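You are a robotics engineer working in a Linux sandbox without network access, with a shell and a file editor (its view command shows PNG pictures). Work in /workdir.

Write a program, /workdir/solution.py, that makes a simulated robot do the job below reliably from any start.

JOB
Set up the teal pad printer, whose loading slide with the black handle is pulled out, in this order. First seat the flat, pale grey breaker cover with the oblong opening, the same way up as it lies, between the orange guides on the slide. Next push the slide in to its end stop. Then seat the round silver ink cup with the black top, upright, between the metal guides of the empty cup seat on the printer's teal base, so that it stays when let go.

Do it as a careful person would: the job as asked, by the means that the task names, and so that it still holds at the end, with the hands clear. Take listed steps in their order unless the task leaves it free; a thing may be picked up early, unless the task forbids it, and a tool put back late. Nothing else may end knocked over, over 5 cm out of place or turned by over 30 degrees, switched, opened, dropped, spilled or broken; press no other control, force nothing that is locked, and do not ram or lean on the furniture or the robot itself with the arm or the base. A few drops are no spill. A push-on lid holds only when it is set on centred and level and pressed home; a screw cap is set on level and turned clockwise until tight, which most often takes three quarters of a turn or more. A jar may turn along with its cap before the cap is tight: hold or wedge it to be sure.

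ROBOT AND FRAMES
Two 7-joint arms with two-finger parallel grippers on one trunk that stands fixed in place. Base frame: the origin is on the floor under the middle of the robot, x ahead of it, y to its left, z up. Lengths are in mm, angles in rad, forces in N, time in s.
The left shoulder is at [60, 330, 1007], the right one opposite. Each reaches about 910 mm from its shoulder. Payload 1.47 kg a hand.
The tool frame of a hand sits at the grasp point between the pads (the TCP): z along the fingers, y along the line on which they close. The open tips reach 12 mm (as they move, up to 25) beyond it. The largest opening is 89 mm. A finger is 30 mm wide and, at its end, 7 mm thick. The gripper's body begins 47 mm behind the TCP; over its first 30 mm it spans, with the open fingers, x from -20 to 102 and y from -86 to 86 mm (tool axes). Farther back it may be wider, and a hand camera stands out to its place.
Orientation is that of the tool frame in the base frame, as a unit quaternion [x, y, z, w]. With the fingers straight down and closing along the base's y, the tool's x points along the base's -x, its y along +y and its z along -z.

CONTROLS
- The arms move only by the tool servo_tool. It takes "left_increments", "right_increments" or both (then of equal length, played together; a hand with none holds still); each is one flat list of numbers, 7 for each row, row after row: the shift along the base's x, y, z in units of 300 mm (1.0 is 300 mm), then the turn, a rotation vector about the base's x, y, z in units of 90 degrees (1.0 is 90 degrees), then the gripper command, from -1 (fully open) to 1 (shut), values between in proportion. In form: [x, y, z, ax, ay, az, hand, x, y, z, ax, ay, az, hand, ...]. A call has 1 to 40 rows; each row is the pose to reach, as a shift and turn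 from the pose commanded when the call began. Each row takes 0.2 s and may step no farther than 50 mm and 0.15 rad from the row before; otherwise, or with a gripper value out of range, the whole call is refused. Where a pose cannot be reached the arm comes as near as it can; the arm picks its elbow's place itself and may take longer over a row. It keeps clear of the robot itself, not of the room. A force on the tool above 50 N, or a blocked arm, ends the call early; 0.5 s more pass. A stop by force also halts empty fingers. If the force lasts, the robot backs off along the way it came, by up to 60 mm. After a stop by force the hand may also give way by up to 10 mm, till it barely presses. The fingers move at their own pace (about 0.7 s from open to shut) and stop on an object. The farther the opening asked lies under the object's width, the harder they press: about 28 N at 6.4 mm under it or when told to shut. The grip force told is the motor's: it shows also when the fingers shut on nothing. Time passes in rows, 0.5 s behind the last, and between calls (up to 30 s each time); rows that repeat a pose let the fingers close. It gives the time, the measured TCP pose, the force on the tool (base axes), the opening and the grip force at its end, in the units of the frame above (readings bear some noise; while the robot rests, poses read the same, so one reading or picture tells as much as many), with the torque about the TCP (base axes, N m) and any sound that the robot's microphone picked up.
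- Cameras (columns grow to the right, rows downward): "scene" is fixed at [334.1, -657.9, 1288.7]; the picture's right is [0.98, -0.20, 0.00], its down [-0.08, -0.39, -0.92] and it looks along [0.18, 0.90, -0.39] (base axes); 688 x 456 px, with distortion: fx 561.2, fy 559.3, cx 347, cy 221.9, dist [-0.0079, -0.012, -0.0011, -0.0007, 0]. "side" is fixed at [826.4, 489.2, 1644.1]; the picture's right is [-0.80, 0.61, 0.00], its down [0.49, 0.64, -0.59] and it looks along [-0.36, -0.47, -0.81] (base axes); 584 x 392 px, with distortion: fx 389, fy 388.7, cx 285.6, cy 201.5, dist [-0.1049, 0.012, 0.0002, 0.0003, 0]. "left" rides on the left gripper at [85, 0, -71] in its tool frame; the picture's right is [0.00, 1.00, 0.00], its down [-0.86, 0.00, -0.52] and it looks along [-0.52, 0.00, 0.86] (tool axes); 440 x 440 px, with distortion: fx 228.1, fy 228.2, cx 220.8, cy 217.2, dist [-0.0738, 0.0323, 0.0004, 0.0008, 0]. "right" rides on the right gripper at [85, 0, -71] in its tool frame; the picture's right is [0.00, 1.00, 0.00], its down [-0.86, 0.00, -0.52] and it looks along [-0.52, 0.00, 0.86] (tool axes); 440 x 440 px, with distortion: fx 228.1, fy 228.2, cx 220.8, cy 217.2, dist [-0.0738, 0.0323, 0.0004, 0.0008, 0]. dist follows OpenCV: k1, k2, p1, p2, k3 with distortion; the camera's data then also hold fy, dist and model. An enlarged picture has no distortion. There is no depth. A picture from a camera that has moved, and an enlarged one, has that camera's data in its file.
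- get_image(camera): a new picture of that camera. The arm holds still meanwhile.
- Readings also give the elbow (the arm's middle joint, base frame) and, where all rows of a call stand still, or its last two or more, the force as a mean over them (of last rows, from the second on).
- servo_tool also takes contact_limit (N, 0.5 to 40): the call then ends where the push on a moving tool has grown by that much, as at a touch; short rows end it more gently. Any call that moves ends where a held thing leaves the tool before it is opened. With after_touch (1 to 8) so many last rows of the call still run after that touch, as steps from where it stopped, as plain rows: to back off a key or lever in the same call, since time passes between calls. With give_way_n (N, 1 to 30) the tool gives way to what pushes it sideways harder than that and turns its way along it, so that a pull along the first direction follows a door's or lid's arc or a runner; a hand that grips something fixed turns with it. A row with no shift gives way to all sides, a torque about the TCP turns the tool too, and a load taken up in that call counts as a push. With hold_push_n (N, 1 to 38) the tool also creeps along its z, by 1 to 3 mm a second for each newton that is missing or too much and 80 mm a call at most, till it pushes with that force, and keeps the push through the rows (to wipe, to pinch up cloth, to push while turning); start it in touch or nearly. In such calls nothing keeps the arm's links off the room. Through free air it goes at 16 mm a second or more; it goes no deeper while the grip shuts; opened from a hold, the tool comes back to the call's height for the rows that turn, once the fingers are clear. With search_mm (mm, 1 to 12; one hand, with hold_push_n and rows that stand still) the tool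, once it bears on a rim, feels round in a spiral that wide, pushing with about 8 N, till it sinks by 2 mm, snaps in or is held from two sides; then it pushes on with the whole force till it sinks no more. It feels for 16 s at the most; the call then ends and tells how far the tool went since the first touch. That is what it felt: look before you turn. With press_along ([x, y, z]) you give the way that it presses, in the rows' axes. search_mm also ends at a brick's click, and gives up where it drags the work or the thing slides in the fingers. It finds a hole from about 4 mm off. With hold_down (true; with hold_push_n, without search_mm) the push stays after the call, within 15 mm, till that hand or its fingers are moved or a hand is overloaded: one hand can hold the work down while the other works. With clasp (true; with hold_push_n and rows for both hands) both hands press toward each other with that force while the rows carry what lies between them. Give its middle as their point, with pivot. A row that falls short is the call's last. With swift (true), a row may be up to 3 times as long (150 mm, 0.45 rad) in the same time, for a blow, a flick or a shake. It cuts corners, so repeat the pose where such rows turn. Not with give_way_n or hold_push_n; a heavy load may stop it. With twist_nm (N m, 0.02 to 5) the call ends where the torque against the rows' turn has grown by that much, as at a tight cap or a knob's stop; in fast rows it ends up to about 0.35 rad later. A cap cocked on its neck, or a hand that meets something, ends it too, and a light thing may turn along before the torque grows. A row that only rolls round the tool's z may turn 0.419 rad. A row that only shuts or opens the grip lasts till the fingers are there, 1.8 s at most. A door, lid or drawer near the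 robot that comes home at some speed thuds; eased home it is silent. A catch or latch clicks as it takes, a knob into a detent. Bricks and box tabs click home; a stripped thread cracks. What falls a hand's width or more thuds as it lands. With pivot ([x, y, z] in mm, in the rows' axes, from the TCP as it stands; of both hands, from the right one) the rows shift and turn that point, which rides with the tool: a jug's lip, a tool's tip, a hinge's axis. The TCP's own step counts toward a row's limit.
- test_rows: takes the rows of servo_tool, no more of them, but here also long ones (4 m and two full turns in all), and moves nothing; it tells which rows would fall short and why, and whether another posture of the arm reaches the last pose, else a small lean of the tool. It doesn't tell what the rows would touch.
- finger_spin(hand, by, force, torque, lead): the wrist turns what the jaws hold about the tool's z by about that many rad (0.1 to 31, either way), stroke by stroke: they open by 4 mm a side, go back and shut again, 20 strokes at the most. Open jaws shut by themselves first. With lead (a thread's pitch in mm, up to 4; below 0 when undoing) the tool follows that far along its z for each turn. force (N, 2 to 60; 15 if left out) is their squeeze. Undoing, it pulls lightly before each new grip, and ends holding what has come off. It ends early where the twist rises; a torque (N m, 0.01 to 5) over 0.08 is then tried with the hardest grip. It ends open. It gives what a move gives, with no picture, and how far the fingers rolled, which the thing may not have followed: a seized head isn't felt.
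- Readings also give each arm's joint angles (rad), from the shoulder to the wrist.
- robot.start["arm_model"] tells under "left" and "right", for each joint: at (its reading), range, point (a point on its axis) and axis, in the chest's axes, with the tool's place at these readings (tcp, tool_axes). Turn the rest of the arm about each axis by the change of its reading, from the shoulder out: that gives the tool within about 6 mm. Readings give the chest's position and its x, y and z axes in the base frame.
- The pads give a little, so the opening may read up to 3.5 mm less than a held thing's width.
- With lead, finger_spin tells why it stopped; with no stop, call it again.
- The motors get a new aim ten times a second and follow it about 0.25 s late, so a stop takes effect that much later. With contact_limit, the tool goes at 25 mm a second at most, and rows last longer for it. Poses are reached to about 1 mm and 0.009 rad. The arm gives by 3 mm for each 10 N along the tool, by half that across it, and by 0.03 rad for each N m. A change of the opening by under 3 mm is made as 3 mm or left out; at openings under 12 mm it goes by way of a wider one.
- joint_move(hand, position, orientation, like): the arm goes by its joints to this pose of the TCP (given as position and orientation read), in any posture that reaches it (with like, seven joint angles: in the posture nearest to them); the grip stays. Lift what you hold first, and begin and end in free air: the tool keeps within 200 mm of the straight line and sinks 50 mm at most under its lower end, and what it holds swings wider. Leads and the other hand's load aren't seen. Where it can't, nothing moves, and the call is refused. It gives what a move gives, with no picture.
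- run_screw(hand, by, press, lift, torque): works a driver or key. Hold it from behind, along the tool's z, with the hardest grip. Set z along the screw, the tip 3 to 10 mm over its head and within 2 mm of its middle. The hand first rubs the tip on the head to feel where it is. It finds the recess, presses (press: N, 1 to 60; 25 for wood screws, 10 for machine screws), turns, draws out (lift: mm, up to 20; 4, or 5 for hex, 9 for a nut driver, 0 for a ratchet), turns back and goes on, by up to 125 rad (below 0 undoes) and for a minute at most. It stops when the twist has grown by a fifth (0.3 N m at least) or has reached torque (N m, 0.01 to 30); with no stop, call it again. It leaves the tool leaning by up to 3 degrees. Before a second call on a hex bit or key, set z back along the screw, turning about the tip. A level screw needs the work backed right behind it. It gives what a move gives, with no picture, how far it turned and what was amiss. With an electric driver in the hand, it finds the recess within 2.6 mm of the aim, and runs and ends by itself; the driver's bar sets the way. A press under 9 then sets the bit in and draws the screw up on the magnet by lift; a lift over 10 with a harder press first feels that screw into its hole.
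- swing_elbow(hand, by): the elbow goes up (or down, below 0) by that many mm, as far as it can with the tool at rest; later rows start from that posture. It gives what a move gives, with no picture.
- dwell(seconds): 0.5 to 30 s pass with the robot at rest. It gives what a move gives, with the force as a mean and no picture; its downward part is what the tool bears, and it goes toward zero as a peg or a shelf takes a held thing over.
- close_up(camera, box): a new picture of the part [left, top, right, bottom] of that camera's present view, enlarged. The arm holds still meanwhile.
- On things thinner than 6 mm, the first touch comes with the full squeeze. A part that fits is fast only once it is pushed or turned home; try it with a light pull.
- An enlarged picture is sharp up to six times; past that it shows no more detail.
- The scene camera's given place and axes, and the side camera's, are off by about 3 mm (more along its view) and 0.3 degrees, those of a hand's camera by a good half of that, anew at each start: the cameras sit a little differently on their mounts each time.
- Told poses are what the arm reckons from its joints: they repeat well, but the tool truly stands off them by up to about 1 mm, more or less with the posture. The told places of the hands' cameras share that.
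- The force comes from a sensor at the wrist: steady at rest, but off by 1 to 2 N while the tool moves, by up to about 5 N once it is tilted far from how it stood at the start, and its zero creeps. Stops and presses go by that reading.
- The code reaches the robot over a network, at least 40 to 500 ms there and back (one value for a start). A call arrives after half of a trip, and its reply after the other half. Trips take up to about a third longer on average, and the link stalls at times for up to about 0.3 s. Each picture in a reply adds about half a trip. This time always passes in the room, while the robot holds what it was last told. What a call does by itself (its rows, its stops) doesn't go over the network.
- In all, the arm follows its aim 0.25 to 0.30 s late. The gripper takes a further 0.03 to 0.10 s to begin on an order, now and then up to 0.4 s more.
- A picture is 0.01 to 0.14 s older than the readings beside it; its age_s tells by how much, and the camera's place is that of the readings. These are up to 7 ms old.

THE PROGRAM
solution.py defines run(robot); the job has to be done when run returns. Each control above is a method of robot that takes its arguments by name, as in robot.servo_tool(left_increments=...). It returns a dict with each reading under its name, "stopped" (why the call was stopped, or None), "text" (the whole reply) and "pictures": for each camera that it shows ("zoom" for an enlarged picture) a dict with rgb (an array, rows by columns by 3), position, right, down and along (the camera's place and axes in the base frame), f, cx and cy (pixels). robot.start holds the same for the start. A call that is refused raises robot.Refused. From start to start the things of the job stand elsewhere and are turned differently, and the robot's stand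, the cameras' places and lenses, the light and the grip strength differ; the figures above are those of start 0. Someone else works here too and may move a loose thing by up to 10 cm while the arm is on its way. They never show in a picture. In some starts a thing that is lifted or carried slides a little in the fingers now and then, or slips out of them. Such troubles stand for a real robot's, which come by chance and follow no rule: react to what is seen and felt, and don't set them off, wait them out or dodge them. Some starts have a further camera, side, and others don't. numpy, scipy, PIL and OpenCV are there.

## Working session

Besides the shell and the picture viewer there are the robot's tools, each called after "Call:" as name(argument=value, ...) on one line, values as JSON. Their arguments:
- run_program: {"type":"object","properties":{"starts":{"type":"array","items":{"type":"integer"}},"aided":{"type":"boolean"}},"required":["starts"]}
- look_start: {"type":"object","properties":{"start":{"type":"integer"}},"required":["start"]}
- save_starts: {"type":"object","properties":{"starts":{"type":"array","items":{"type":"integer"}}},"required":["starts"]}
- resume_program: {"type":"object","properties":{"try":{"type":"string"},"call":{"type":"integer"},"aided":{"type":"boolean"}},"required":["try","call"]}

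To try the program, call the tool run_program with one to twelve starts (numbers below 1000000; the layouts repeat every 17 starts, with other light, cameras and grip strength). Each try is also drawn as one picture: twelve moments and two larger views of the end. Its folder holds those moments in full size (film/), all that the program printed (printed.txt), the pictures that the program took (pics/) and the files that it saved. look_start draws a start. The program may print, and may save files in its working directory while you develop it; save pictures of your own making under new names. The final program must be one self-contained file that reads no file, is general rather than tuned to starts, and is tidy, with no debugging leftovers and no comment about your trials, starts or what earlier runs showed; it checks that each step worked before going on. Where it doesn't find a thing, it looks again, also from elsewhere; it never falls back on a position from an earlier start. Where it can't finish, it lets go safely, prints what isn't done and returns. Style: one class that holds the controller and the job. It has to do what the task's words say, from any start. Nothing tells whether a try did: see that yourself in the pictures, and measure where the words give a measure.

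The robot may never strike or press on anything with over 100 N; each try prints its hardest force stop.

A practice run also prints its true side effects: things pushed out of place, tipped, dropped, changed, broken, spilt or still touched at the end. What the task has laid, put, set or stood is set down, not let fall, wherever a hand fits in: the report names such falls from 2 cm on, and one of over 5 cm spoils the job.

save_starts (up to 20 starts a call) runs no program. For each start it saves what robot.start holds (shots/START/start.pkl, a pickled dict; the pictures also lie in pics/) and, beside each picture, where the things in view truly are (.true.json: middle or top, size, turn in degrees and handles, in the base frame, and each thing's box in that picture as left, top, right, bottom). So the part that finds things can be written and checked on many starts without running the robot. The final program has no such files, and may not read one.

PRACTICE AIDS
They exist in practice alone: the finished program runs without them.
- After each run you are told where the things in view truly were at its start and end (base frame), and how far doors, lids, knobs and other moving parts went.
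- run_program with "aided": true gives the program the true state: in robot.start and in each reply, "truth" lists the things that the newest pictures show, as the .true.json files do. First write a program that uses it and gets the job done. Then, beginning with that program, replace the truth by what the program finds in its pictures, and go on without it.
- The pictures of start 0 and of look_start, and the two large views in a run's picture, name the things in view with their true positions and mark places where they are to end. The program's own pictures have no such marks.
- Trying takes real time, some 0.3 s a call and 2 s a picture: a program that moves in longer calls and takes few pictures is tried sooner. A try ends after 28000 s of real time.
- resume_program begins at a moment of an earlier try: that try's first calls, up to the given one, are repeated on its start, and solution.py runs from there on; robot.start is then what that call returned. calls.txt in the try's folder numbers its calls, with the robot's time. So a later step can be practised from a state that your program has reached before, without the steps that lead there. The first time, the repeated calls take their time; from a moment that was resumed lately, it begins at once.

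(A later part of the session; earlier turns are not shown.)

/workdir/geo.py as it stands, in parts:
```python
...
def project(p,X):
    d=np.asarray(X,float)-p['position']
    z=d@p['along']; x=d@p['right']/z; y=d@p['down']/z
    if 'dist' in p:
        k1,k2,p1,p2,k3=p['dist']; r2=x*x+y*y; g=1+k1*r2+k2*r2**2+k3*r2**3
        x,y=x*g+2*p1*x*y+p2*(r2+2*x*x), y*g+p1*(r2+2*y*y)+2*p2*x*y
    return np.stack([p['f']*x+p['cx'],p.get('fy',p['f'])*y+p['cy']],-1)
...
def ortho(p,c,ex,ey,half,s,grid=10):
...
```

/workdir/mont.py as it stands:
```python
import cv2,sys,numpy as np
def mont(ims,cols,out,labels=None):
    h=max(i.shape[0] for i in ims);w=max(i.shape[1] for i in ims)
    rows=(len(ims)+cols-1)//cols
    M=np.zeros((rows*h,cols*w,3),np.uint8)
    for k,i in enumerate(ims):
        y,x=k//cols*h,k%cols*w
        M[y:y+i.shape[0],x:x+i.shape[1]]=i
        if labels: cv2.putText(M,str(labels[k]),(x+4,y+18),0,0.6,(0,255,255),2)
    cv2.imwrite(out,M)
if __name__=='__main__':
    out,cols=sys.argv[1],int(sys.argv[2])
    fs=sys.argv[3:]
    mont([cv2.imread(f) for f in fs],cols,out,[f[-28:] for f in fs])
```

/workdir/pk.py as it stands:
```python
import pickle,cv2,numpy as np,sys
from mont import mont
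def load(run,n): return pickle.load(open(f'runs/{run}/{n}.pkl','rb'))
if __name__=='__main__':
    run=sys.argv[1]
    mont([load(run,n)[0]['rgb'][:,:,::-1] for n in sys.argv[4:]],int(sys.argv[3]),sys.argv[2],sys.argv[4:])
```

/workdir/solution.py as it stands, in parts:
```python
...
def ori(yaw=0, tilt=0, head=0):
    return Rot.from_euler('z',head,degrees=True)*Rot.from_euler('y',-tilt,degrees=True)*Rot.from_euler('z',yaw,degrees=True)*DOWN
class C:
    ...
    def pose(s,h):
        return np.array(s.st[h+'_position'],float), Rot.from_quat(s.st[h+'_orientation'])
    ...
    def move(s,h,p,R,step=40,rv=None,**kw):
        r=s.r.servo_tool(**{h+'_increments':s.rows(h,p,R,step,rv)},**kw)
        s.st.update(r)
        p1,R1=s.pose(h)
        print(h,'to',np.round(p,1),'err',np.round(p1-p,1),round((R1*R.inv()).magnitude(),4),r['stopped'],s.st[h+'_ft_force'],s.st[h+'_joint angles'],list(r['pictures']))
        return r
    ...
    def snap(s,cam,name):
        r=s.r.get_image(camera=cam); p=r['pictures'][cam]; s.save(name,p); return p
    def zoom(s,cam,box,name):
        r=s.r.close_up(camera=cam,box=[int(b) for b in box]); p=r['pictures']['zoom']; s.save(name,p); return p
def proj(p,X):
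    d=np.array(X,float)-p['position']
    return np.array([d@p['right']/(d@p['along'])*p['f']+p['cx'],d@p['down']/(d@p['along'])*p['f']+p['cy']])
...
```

View /workdir/v/a.png

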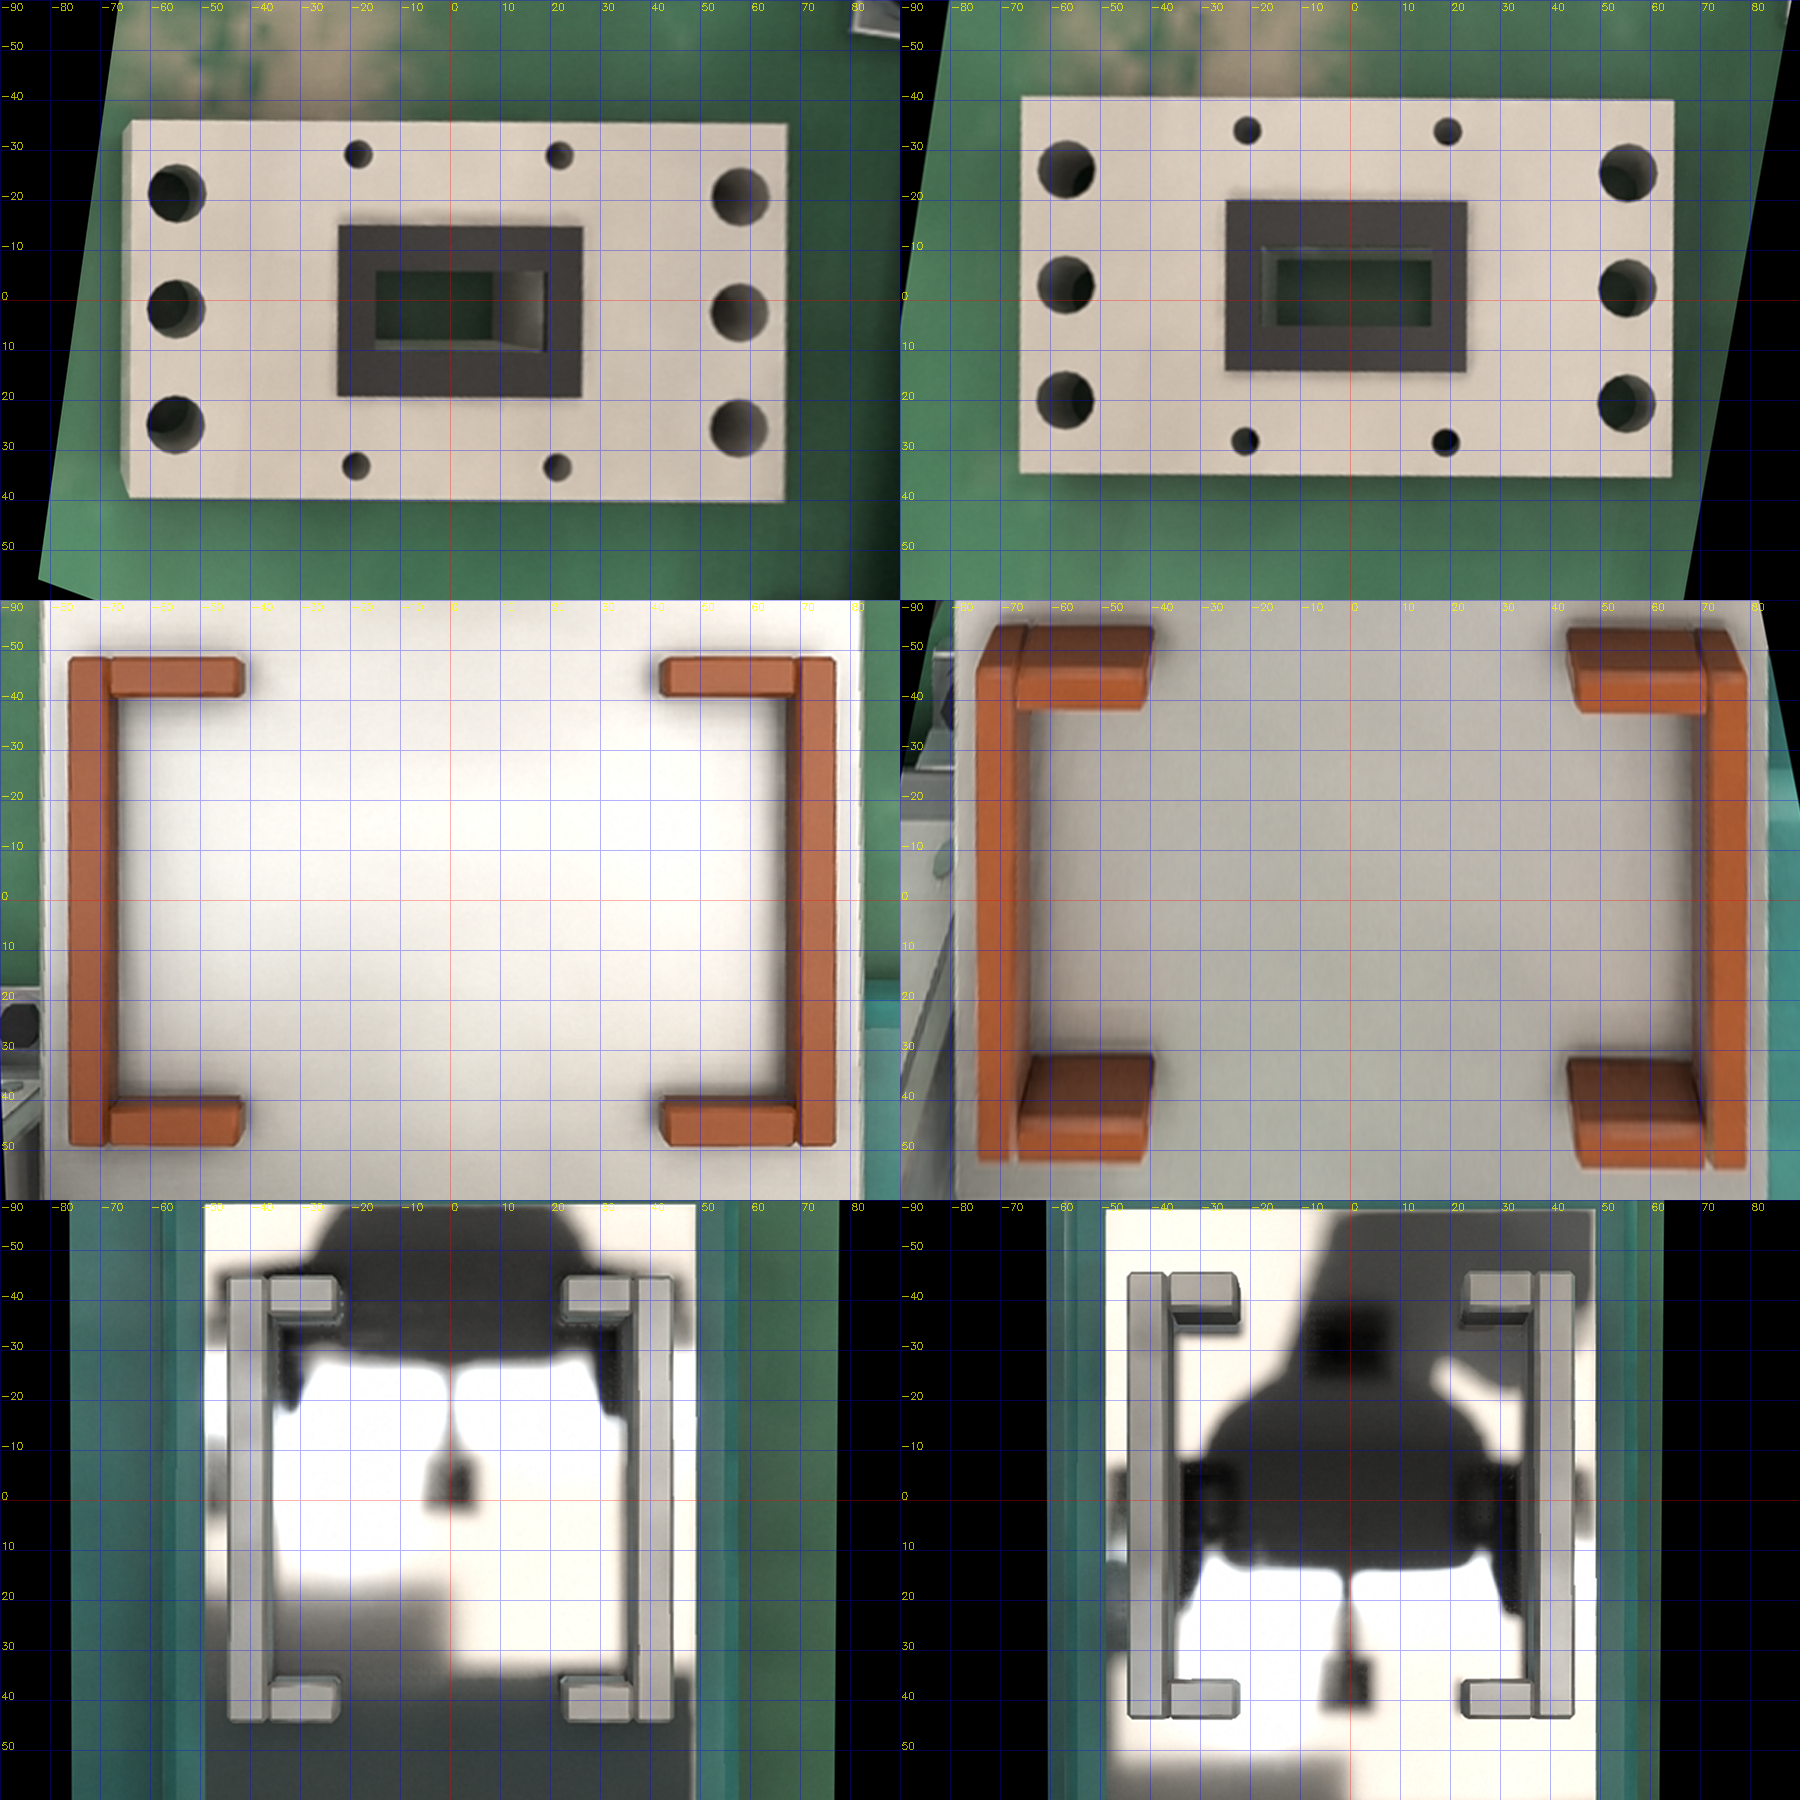

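```bash
cd /workdir; cat > ov.py <<'E'
from geo import *
import pickle,json,glob
from scipy.spatial.transform import Rotation as Rot
def start(s):
    st=pickle.load(open(f'shots/{s}/start.pkl','rb')); T={}
    for f in glob.glob(f'shots/{s}/pics/*.true.json'):
        for t in json.load(open(f))['things']: T[t['name']]=t
    return st,T
def draw(p,boxes,o,R=np.eye(3),k=2,im=None,col=(0,255,255)):
    if im is None: im=cv2.resize(np.ascontiguousarray(p['rgb'][:,:,::-1]),None,fx=k,fy=k,interpolation=cv2.INTER_CUBIC)
    for b in boxes:
        c=np.array([[b[0+i],b[2+j],b[4+l]] for i in(0,1) for j in(0,1) for l in(0,1)],float)@R.T+o
        for i in range(8):
            for j in range(i):
                if bin(i^j).count('1')==1:
                    X=np.linspace(c[i],c[j],8)
                    if ((X-p['position'])@p['along']).min()<10: continue
                    u=(project(p,X)+.5)*k-.5
                    if abs(u).max()>5000: continue
                    cv2.polylines(im,[np.round(u*16).astype(np.int32)],False,col,1,cv2.LINE_AA,4)
    return im
E
cat > t.py <<'E'
from ov import *
B=[(-105,70,-82,82,-10,0),(-115,-105,-88,88,-10,25),(-164,-115,-50,50,6,18),(50,290,-275,-95,-56,190),(85,400,-15,85,190,290),(100,160,5,65,290,450),(90,170,-5,75,115,130),(50,420,-90,150,-56,-25),(75,300,149,263,-56,-6),(20,50,-157,-123,12,46)]
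ims=[]
for s in (12,0,7,9):
    st,T=start(s); o=np.array(T['pad printer fixture']['top'])
    ims.append(draw(st['pictures']['scene'],B,o,k=1.5))
mont(ims,2,'v/a.png')
E
python3 t.py
```

```text
(no output)
```

View /workdir/v/a.png

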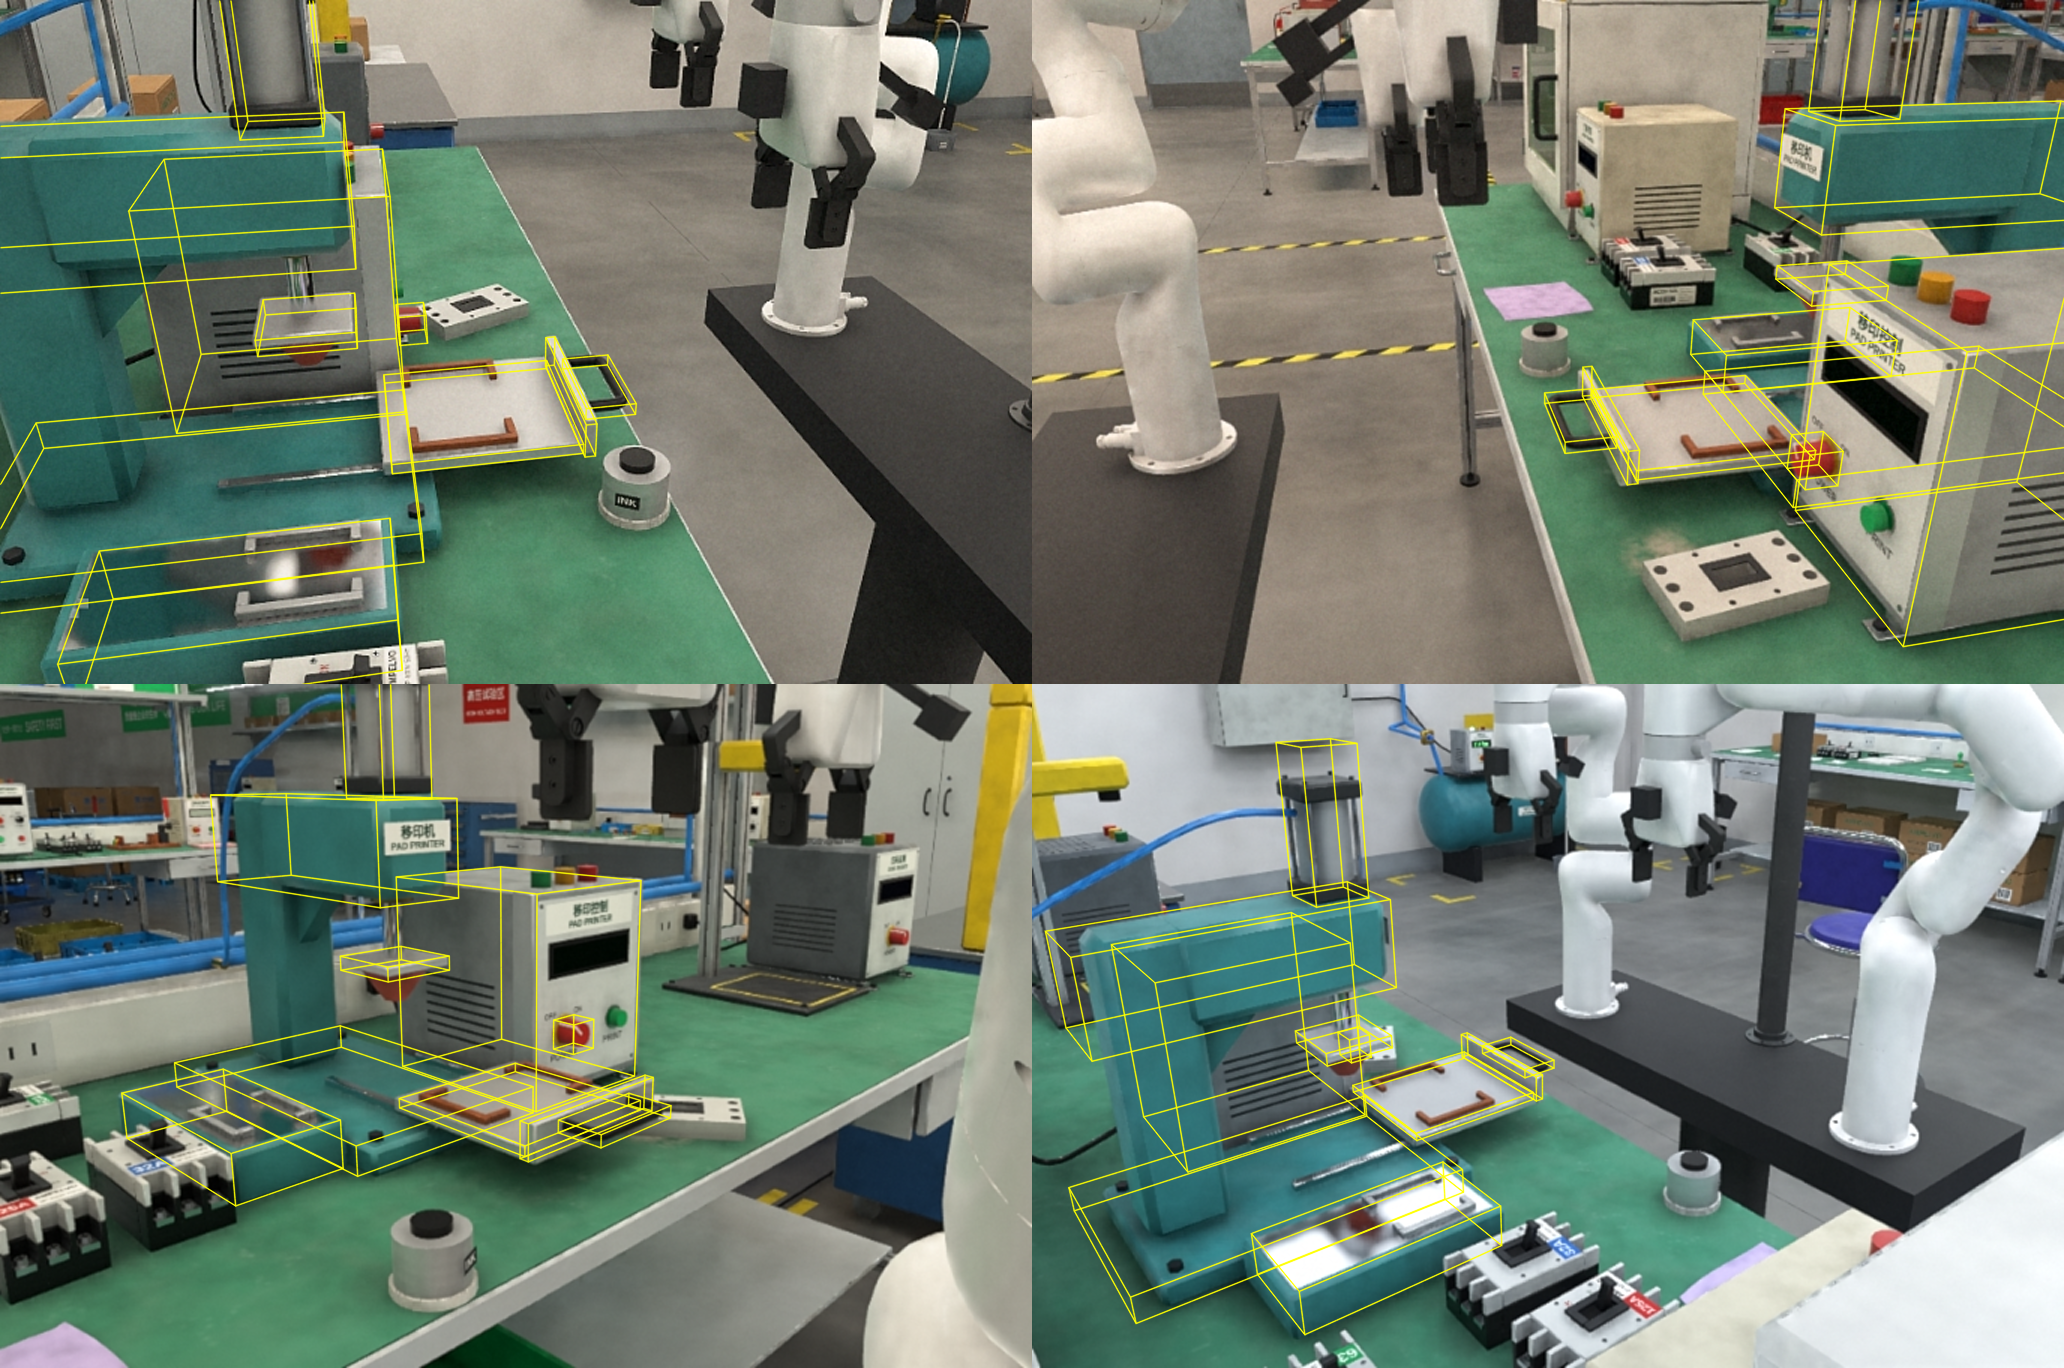

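```bash
cd /workdir; cat > t.py <<'E'
from ov import *
R='003_start0'
P=lambda n: load(R,n)[0]
ims=[]
ims.append(ortho(P('handle0_z'),[520,44,888],[0,1,0],[1,0,0],(110,70),4))
ims.append(ortho(P('handle180_z'),[520,44,888],[0,1,0],[1,0,0],(110,70),4))
ims.append(ortho(P('seat180b_a'),[830,250,870],[1,0,0],[0,-1,0],(176,112),2.5,20))
ims.append(ortho(P('fix180_a'),[640,44,876],[1,0,0],[0,-1,0],(176,112),2.5,20))
p=P('cup180_z'); print(p['position'])
ims.append(ortho(p,[519,311,876],[1,0,0],[0,-1,0],(55,35),8,5))
p=load('002_start0','cup_z')[0]; print(p['position'])
def circ(im,p,c,r,k,col):
    a=np.linspace(0,2*np.pi,60); X=np.array(c)+r*np.c_[np.cos(a),np.sin(a),0*a]
    cv2.polylines(im,[np.round(((project(p,X)+.5)*k-.5)*16).astype(np.int32)],False,col,1,cv2.LINE_AA,4)
im=draw(p,[],0,k=1.27)
for z,r in((876,16),(866,16),(866,30),(826,30),(826,33),(820,33)): circ(im,p,[519.3,312,z],r,1.27,(0,0,255))
ims.append(im)
mont(ims,2,'v/a.png')
H=[(-15,15,44,52,-45,12),(-15,15,-52,-44,-45,12),(-20,20,-86,86,-80,-47),(-37,37,-58,58,-160,-50),(-62,-37,-18,18,-125,-85),(70,102,-14,14,-90,-55),(-45,45,-45,45,-290,-150)]
ims=[]
for n,h in (('hand180_z','right'),('sc','right'),('hand90_z','left'),('handseat_z','left')):
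    p,st=load(R,n)
    ims.append(draw(p,H,np.array(st[h+'_position']),Rot.from_quat(st[h+'_orientation']).as_matrix(),k=1.5))
mont(ims,2,'v/b.png')
E
python3 t.py
```

```text
[ 519.   311.7 1034.2]
[ 379.5  310.6 1007.2]
```

View /workdir/v/a.png

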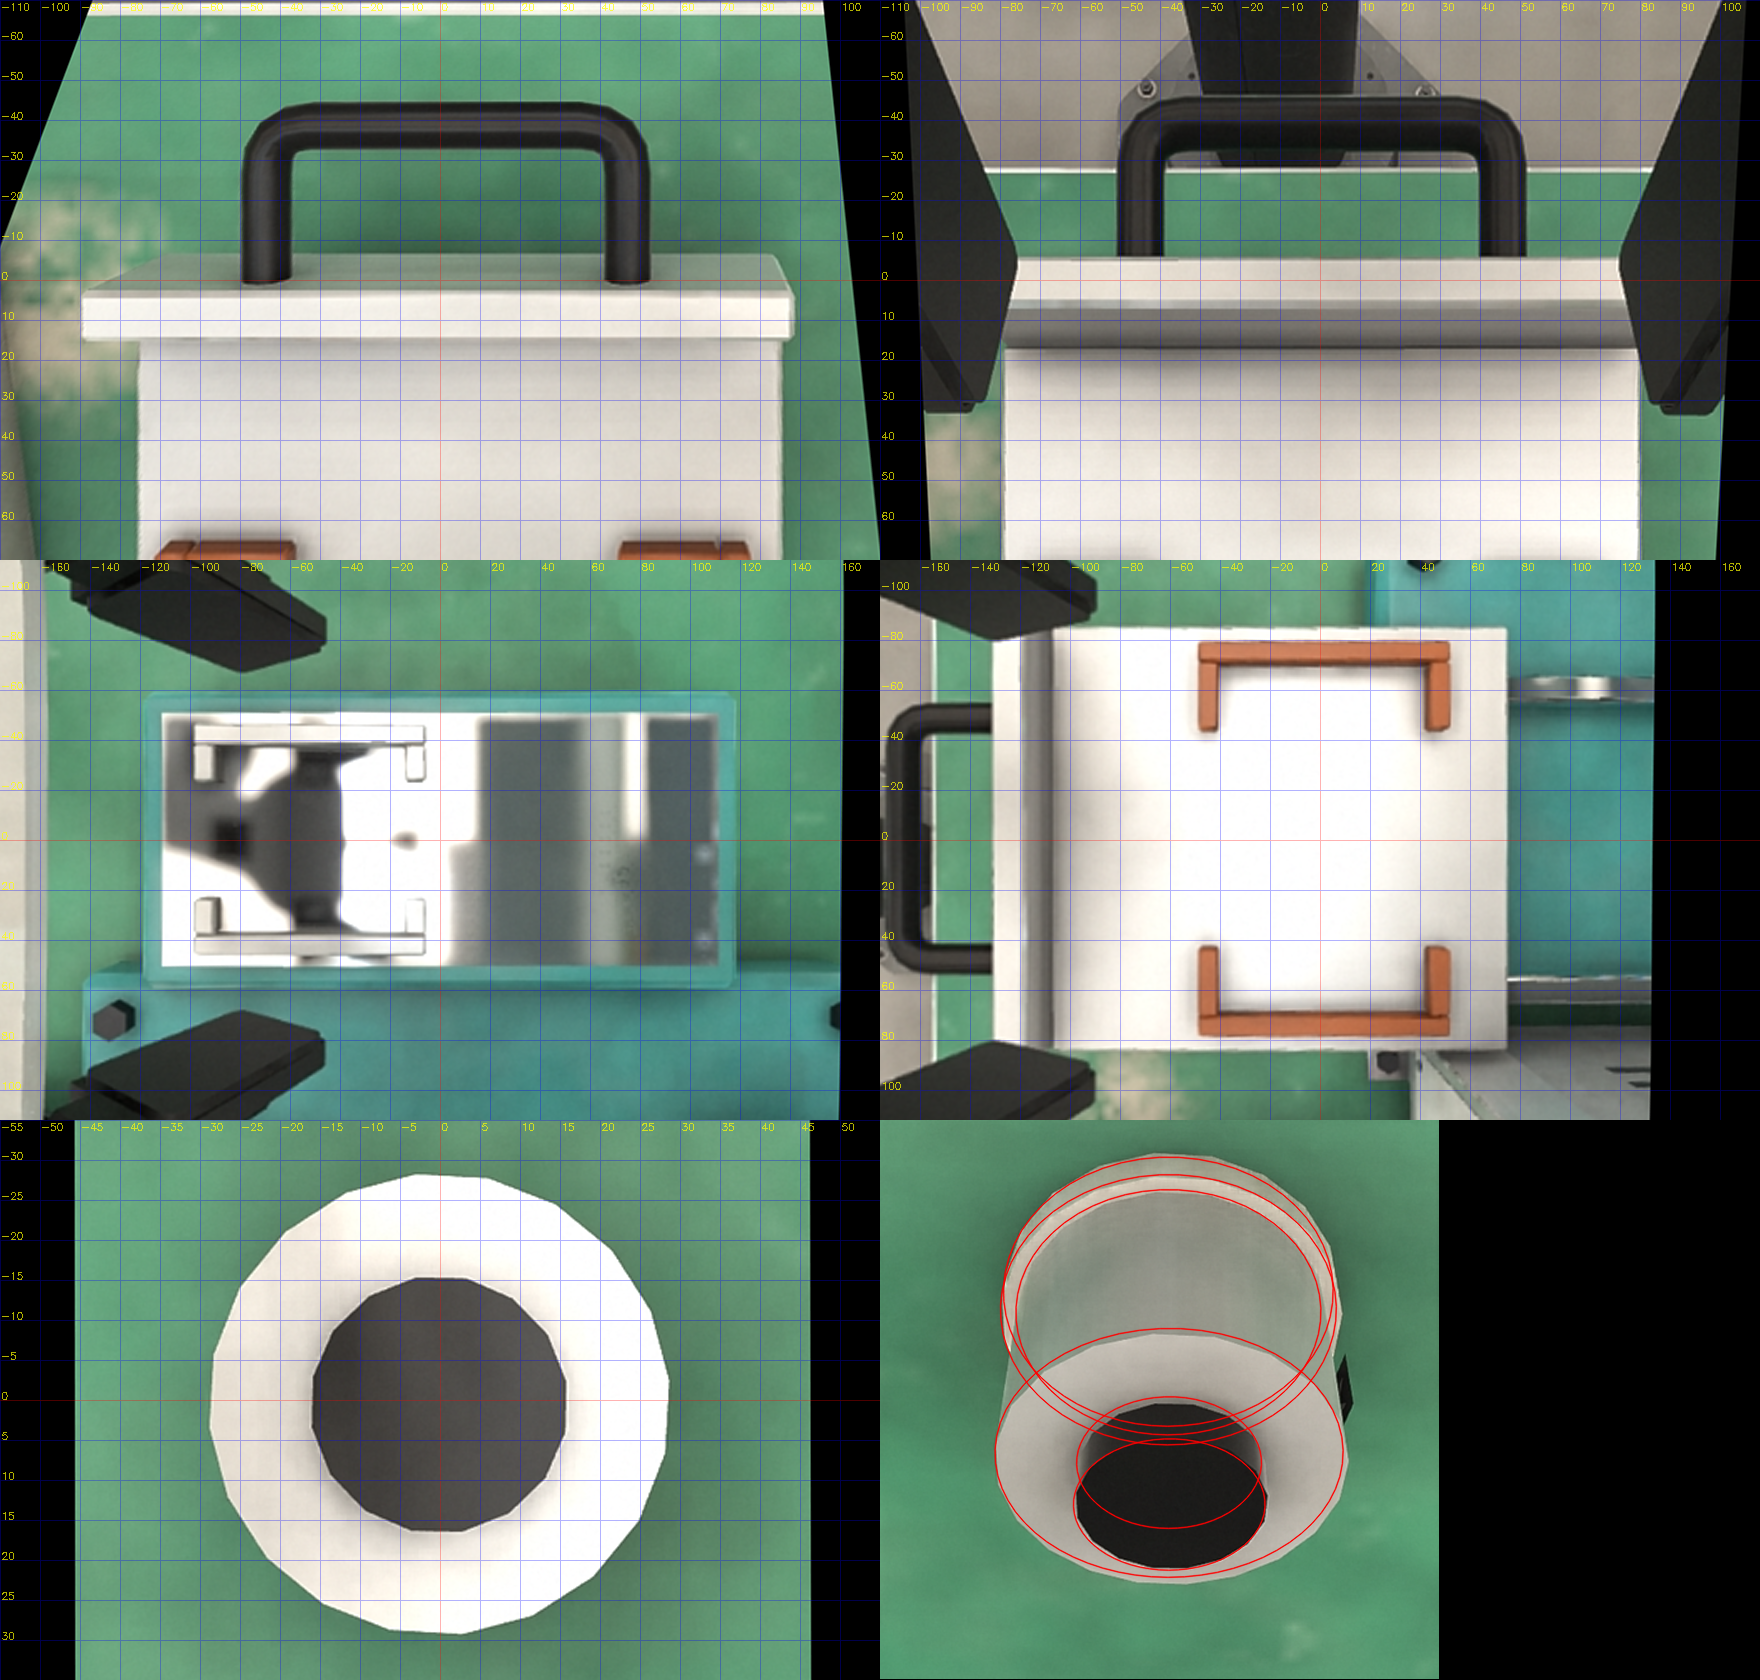

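View /workdir/v/b.png

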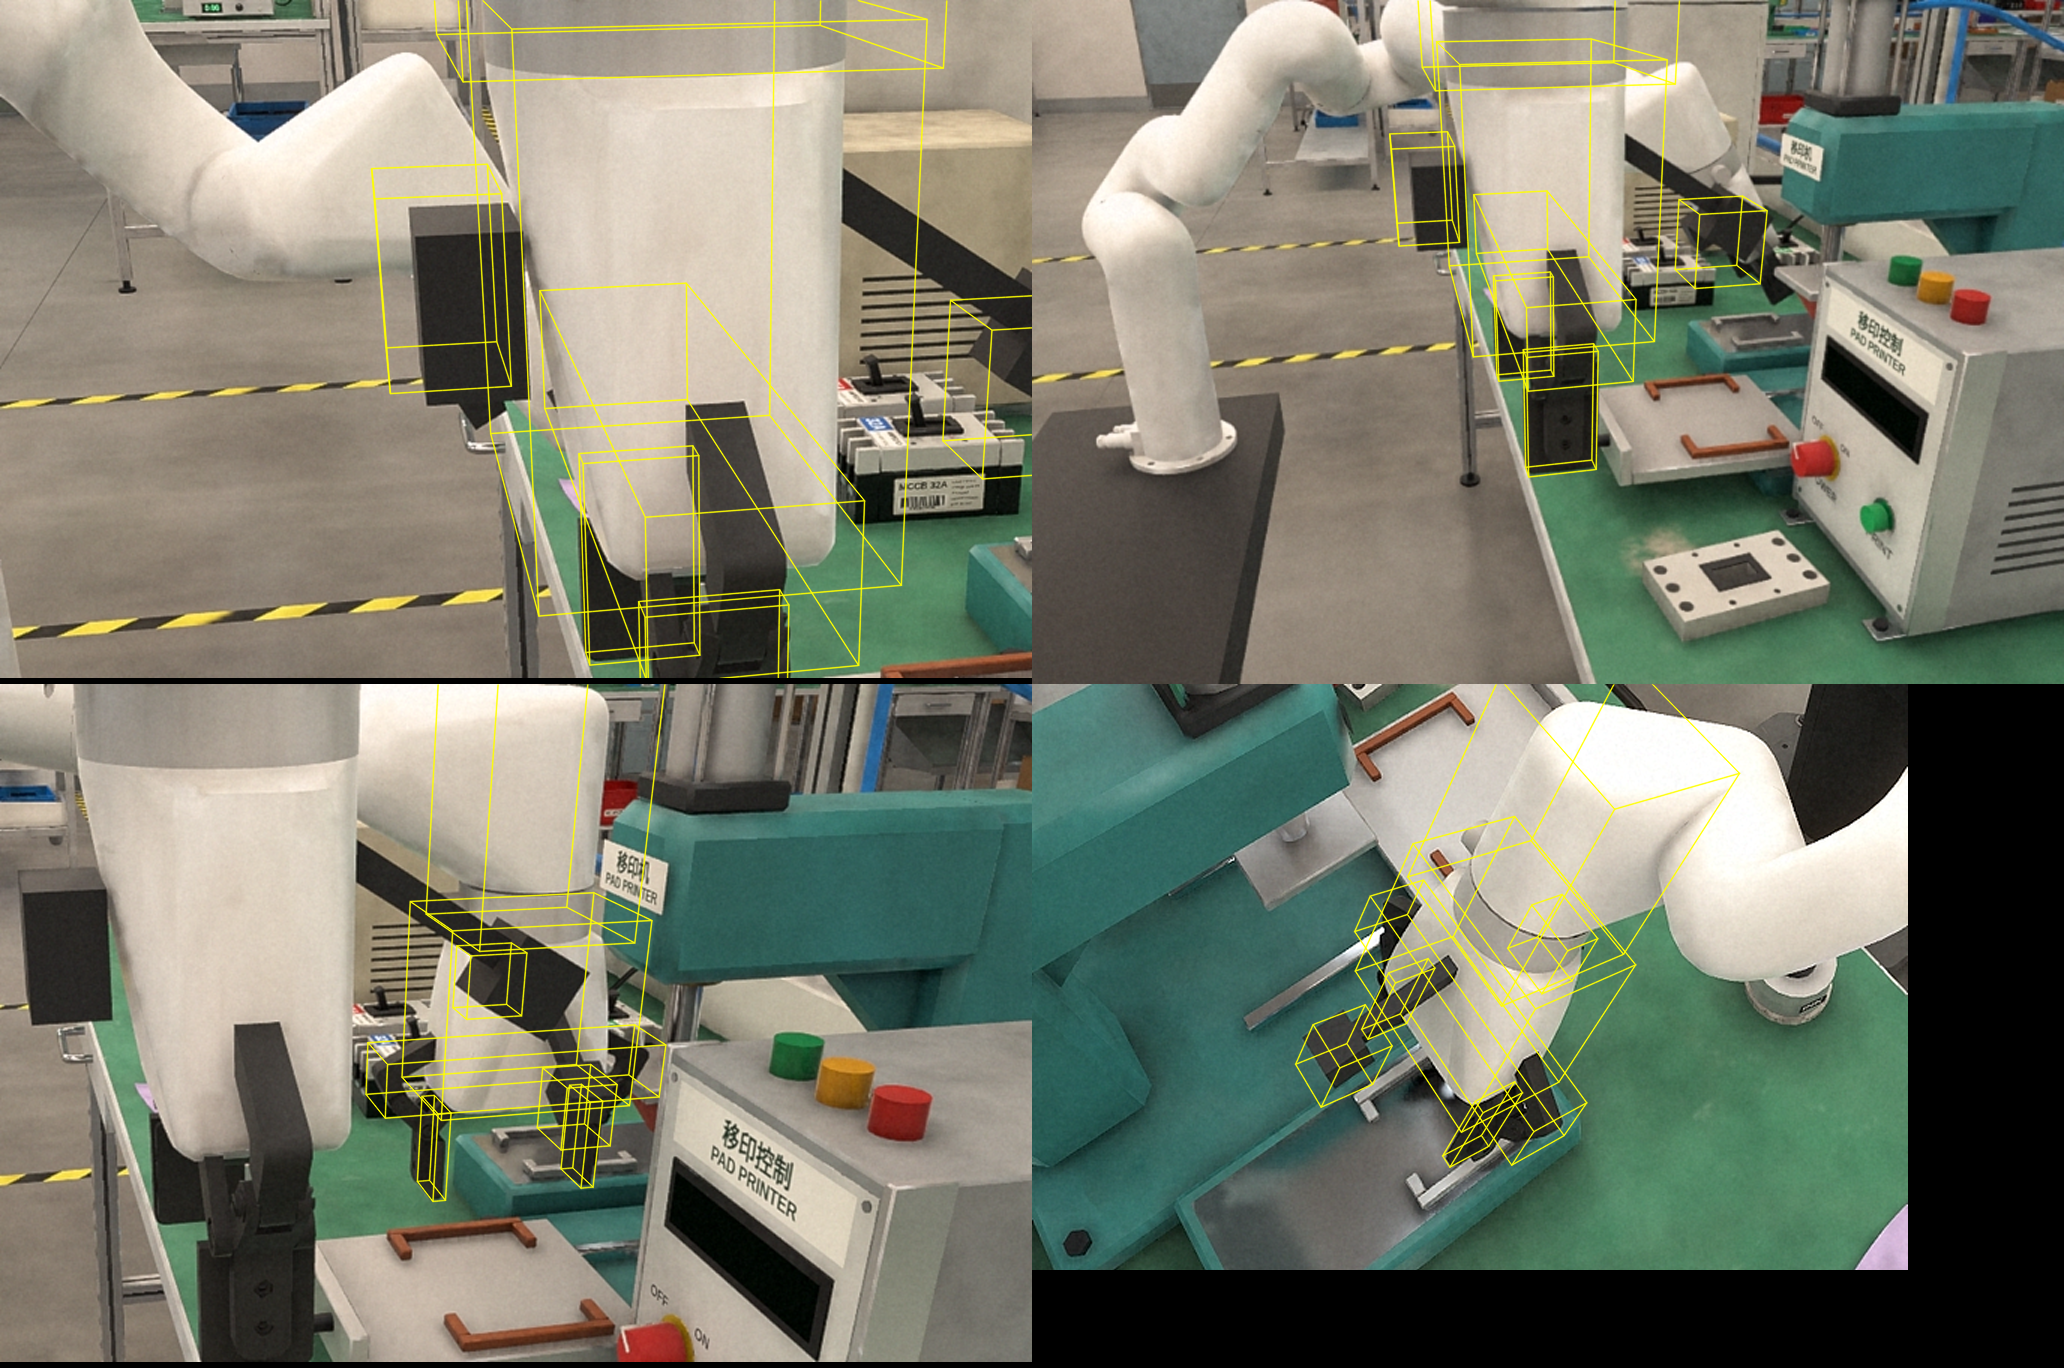

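```bash
cd /workdir; cp base.txt solution.py; cat >> solution.py <<'E'
def look(c,h,name,X,half):
    p=c.snap(h,name+'_a')
    u=proj(p,X); d=(np.array(X)-p['position'])@p['along']; r=half/d*p['f']
    c.zoom(h,[max(0,u[0]-r),max(0,u[1]-r),min(p['rgb'].shape[1],u[0]+r),min(p['rgb'].shape[0],u[1]+r)],name+'_z')
def grip(c,h,w):
    c.grip[h]=1-2*w/89
    r=c.r.servo_tool(**{h+'_increments':([0.]*6+[c.grip[h]])*3}); c.st.update(r)
    print('grip',w,r[h+'_grip_width'],r[h+'_grasp_force'],r[h+'_ft_force'],r['clock'])
def extra(r):
    print('   ',[l for l in r['text'].split('\n') if not l.startswith(('left_','right_','chest'))], [k for k in r if not k.startswith(('left','right','chest'))])
def run(robot):
    c=C(robot)
    h='right'
    c.move(h,[520,-300,880],ori(0))
    for w in (89,75,60,0):
        grip(c,h,w)
        c.move(h,[520,-300,855],ori(0))
        r=c.move(h,[520,-300,825],ori(0),step=3,contact_limit=3); extra(r)
        print('touch',w,r['right_position'])
        r=robot.dwell(seconds=0.5); c.st.update(r); print(r['right_position'],r['right_ft_force'])
        c.move(h,[520,-300,860],ori(0))
    grip(c,h,89)
    c.move(h,[588,-148,900],ori(8))
    c.move(h,[588,-148,880],ori(8))
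    look(c,h,'pre',[588,-148,840],80)
    c.move(h,[588,-148,841],ori(8),step=5,contact_limit=5)
    look(c,h,'around',[588,-148,840],80)
    grip(c,h,0)
    c.move(h,[588,-148,856],ori(8),step=10)
    r=robot.dwell(seconds=0.5); c.st.update(r); print(r['right_ft_force'],r['right_torque'])
    look(c,h,'held',[588,-148,855],80)
    c.move(h,[530,-160,856],ori(8))
    c.move(h,[530,-160,856],ori(-90))
    r=c.move(h,[530,-160,835],ori(-90),step=3,contact_limit=4); extra(r)
    grip(c,h,89)
    c.move(h,[530,-160,960],ori(-90))
    c.move(h,[380,-380,1100],ori(-90))
    h='left'
    c.move(h,[500,50,1000],ori(90))
    c.move(h,[530,-160,960],ori(90))
    look(c,h,'staged',[530,-160,840],80)
    print([t for t in c.r.get_image(camera='left')['truth'] if 'cover' in t['name']])
    c.move(h,[530,-160,870],ori(90))
    c.move(h,[530,-160,841],ori(90),step=5,contact_limit=5)
    grip(c,h,0)
    c.move(h,[530,-160,940],ori(90),step=20)
    c.move(h,[600,-40,940],ori(90),step=20)
    c.move(h,[640,44,940],ori(90),step=20)
    look(c,h,'hover0',[640,30,900],110)
    c.move(h,[640,44,915],ori(90),step=20)
    look(c,h,'hover1',[640,30,900],110)
    r=c.move(h,[640,44,890],ori(90),step=3,contact_limit=4); extra(r)
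    look(c,h,'down',[640,30,900],110)
    grip(c,h,89)
    c.move(h,[640,44,960],ori(90))
    look(c,h,'seated',[640,44,890],95)
    grip(c,h,0)
    c.move(h,[450,44,960],ori(90))
    c.move(h,[450,44,903],ori(90))
    r=c.move(h,[480,44,903],ori(90),step=3,contact_limit=3); extra(r)
    for x in range(480,610,15):
        r=c.move(h,[x,44,903],ori(90),step=3,contact_limit=38); extra(r)
    for k in range(3):
        r=c.move(h,[c.pose(h)[0][0]+5,44,903],ori(90),step=1,contact_limit=10); extra(r)
        if r['left_ft_force'][0]<-30: break
    c.move(h,[570,44,903],ori(90))
    c.move(h,[570,44,980],ori(90))
    grip(c,h,89)
    c.move(h,[520,200,980],ori(179))
    c.move(h,[600,100,980],ori(180,30))
    look(c,h,'pushed',[700,44,890],150)
    c.move(h,[480,311,930],ori(180,30))
    c.move(h,[519,311,910],ori(180,30))
    look(c,h,'cuppre',[519,311,866],50)
    c.move(h,[519,311,858],ori(180,30),step=5,contact_limit=5)
    grip(c,h,0)
    c.move(h,[519,311,873],ori(180,30),step=10)
    r=robot.dwell(seconds=0.5); c.st.update(r); print(r['left_ft_force'],r['left_torque'])
    look(c,h,'cupheld',[519,311,880],50)
    c.move(h,[640,250,873],ori(180,30),step=20)
    c.move(h,[640,250,935],ori(180,30),step=20)
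    c.move(h,[715,250,935],ori(180,30),step=20)
    look(c,h,'cuphover0',[770,250,880],80)
    c.move(h,[780,250,928],ori(180,30),step=20)
    look(c,h,'cuphover1',[780,250,900],70)
    r=c.move(h,[780,250,900],ori(180,30),step=3,contact_limit=4); extra(r)
    grip(c,h,85)
    c.move(h,[750,250,970],ori(180,30),step=20)
    look(c,h,'cupseated',[780,250,890],70)
    c.move(h,[550,300,1050],ori(180,30))
E
```

```text
(no output)
```

Call:
run_program(starts=[0], aided=true)

```text
start 0: the program ran to its end; ended at 155 s after 110 calls; force stops 0; side effects: none; picture: runs/004_start0/film.png
truly, at the start (base frame, mm): blank breaker cover middle [588.0, -148.0, 830.0], turned 98.0 degrees; pad printer fixture top [640.0, 44.0, 876.0], turned -90.0 degrees; pad printer loading slide middle [605.0, 44.0, 872.0], slid to 130.0 (shut 0.0, open 130.0); ink cup middle [519.0, 311.0, 848.0], turned 168.0 degrees; ink cup seat top [780.0, 250.0, 870.0], turned -90.0 degrees; pad printer power switch middle [675.0, -96.0, 905.0], turned to 0.0 degrees (shut 0.0, open 90.0); pad printer print button middle [681.0, -184.0, 905.0], slid to -0.0 (shut 0.0, open 2.0); pad printer printing pad middle [770.0, 80.0, 1000.0], slid to -0.0 (shut 0.0, open 70.0)
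truly, at the end (base frame, mm): blank breaker cover middle [576.0, -60.0, 830.0], turned 99.0 degrees; pad printer loading slide middle [735.0, 44.0, 872.0], slid to -0.0 (shut 0.0, open 130.0); ink cup middle [781.0, 250.0, 898.0], turned 168.0 degrees; ink cup seat top [780.0, 250.0, 870.0], turned -90.0 degrees; pad printer printing pad middle [770.0, 80.0, 1000.0], slid to -0.0 (shut 0.0, open 70.0); lens cloth middle [554.0, 548.0, 821.0], its own corners [[476.0, 611.0, 824.0], [491.0, 474.0, 821.0], [628.0, 486.0, 824.0], [613.0, 623.0, 821.0]], 100% lying open; unmarked circuit breaker middle [750.0, 512.0, 852.0], turned -92.0 degrees; pad printer print button middle [681.0, -184.0, 905.0], slid to -0.0 (shut 0.0, open 2.0); unmarked circuit breaker middle [750.0, 622.0, 852.0], turned -88.0 degrees; pad printer power switch middle [675.0, -96.0, 905.0], turned to 0.0 degrees (shut 0.0, open 90.0)
truly, parts that move: pad printer loading slide slides from 0 (shut) to 130 (open) mm: 130 at the start, -0 to 130 on the way, -0 at the end; pad printer power switch turns from 0 (shut) to 90 (open) degrees: 0 at the start, 0 to 0 on the way, 0 at the end; pad printer print button slides from 0 (shut) to 2 (open) mm: -0 at the start, -0 to -0 on the way, -0 at the end; pad printer printing pad slides from 0 (shut) to 70 (open) mm: -0 at the start, -0 to -0 on the way, -0 at the end; thirty-two amp unmarked breaker handle turns from -18 (shut) to 18 (open) degrees: -18 at the start, -18 to -18 on the way, -18 at the end; hundred twenty-five amp unmarked breaker handle turns from -18 (shut) to 18 (open) degrees: -18 at the start, -18 to -18 on the way, -18 at the end; sixty-three amp breaker handle turns from -18 (shut) to 18 (open) degrees: -18 at the start, -18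 to -18 on the way, -18 at the end
6  0.3] 0.0028 None [0.1, 0.1, 0.0] [0.731, 0.45, -0.264, 1.646, 0.129, 1.061, -1.141] []
left to [570  44 980] err [ 0.4 -0.4  0.7] 0.0045 None [0.1, 0.1, 0.1] [0.717, 0.394, -0.258, 1.497, 0.103, 1.257, -1.124] []
grip 89 88.7 0.0 [0.1, 0.1, 0.1] 120.9
left to [520 200 980] err [ 0.7  0.2 -0.3] 0.01 None [0.1, 0.0, -0.2] [0.712, 0.019, -0.442, 1.986, 0.01, 1.131, 0.244] []
left to [600 100 980] err [-0.8 -0.5 -0.3] 0.0089 None [0.1, 0.1, -0.2] [0.806, 0.11, -0.365, 2.059, -0.361, 0.539, 0.721] []
left to [480 311 930] err [0.  0.3 0.6] 0.0047 None [0.2, 0.0, -0.2] [0.597, -0.454, -0.63, 2.716, -0.754, 0.346, 0.604] []
left to [519 311 910] err [ 0.3 -0.4 -0.4] 0.003 None [0.2, 0.3, -0.1] [0.691, -0.234, -0.728, 2.621, -0.648, 0.206, 0.539] []
left to [519 311 858] err [-0.1  0.9  0.7] 0.0063 None [0.2, 0.3, -0.2] [0.735, -0.037, -0.794, 2.667, -0.529, -0.024, 0.468] []
grip 0 59.5 27.7 [-0.6, 0.3, 0.5] 135.3
left to [519 311 873] err [-0.4 -0.1 -0.3] 0.004 None [0.2, 0.2, -2.4] [0.684, -0.094, -0.747, 2.649, -0.637, 0.049, 0.55] []
[0.3, 0.2, -2.3] [-0.02, 0.01, -0.01]
left to [640 250 873] err [ 0.5 -0.6  0. ] 0.0041 None [0.0, 0.1, -1.9] [0.681, 0.314, -0.511, 2.211, 0.265, 0.148, -0.023] []
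left to [640 250 935] err [0.  0.6 0.5] 0.0026 None [0.0, 0.2, -2.2] [0.808, 0.183, -0.667, 2.176, 0.08, 0.307, 0.11] []
left to [715 250 935] err [-0.5 -0.2 -1. ] 0.0022 None [0.2, 0.5, -2.2] [0.613, 0.419, -0.517, 1.866, 0.284, 0.398, -0.047] []
left to [780 250 928] err [-0.3 -0.2  0.4] 0.003 None [0.0, 0.2, -2.3] [0.478, 0.63, -0.442, 1.546, 0.344, 0.508, -0.079] []
left to [780 250 900] err [0.8 0.4 8.5] 0.003 stopped in row 10 (left hand): the force on the tool changed by as much as was asked; the commanded pose now lies on the row's line, as far along as the tool got [0.0, 0.1, -1.7] [0.463, 0.658, -0.421, 1.559, 0.358, 0.468, -0.089] []
    ['clock: 149.4', "left joints allow a turn about the tool's z of: [3.665, -3.491]", "stopped in row 10 (left hand): the force on the tool changed by as much as was asked; the commanded pose now lies on the row's line, as far along as the tool got"] ['stopped', 'text', 'clock', 'stopped in row 10 (left hand)', 'truth', 'pictures']
grip 85 85.3 0.0 [0.2, 0.2, -0.3] 150.9
left to [750 250 970] err [-0.7  0.   0.3] 0.0057 None [0.1, 0.2, -0.1] [0.546, 0.482, -0.492, 1.653, 0.271, 0.552, -0.031] []
left to [ 550  300 1050] err [ 0.3  0.  -0.5] 0.002 None [0.1, 0.0, 0.0] [0.642, -0.363, -0.525, 2.313, -0.384, 0.649, 0.349] []
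```

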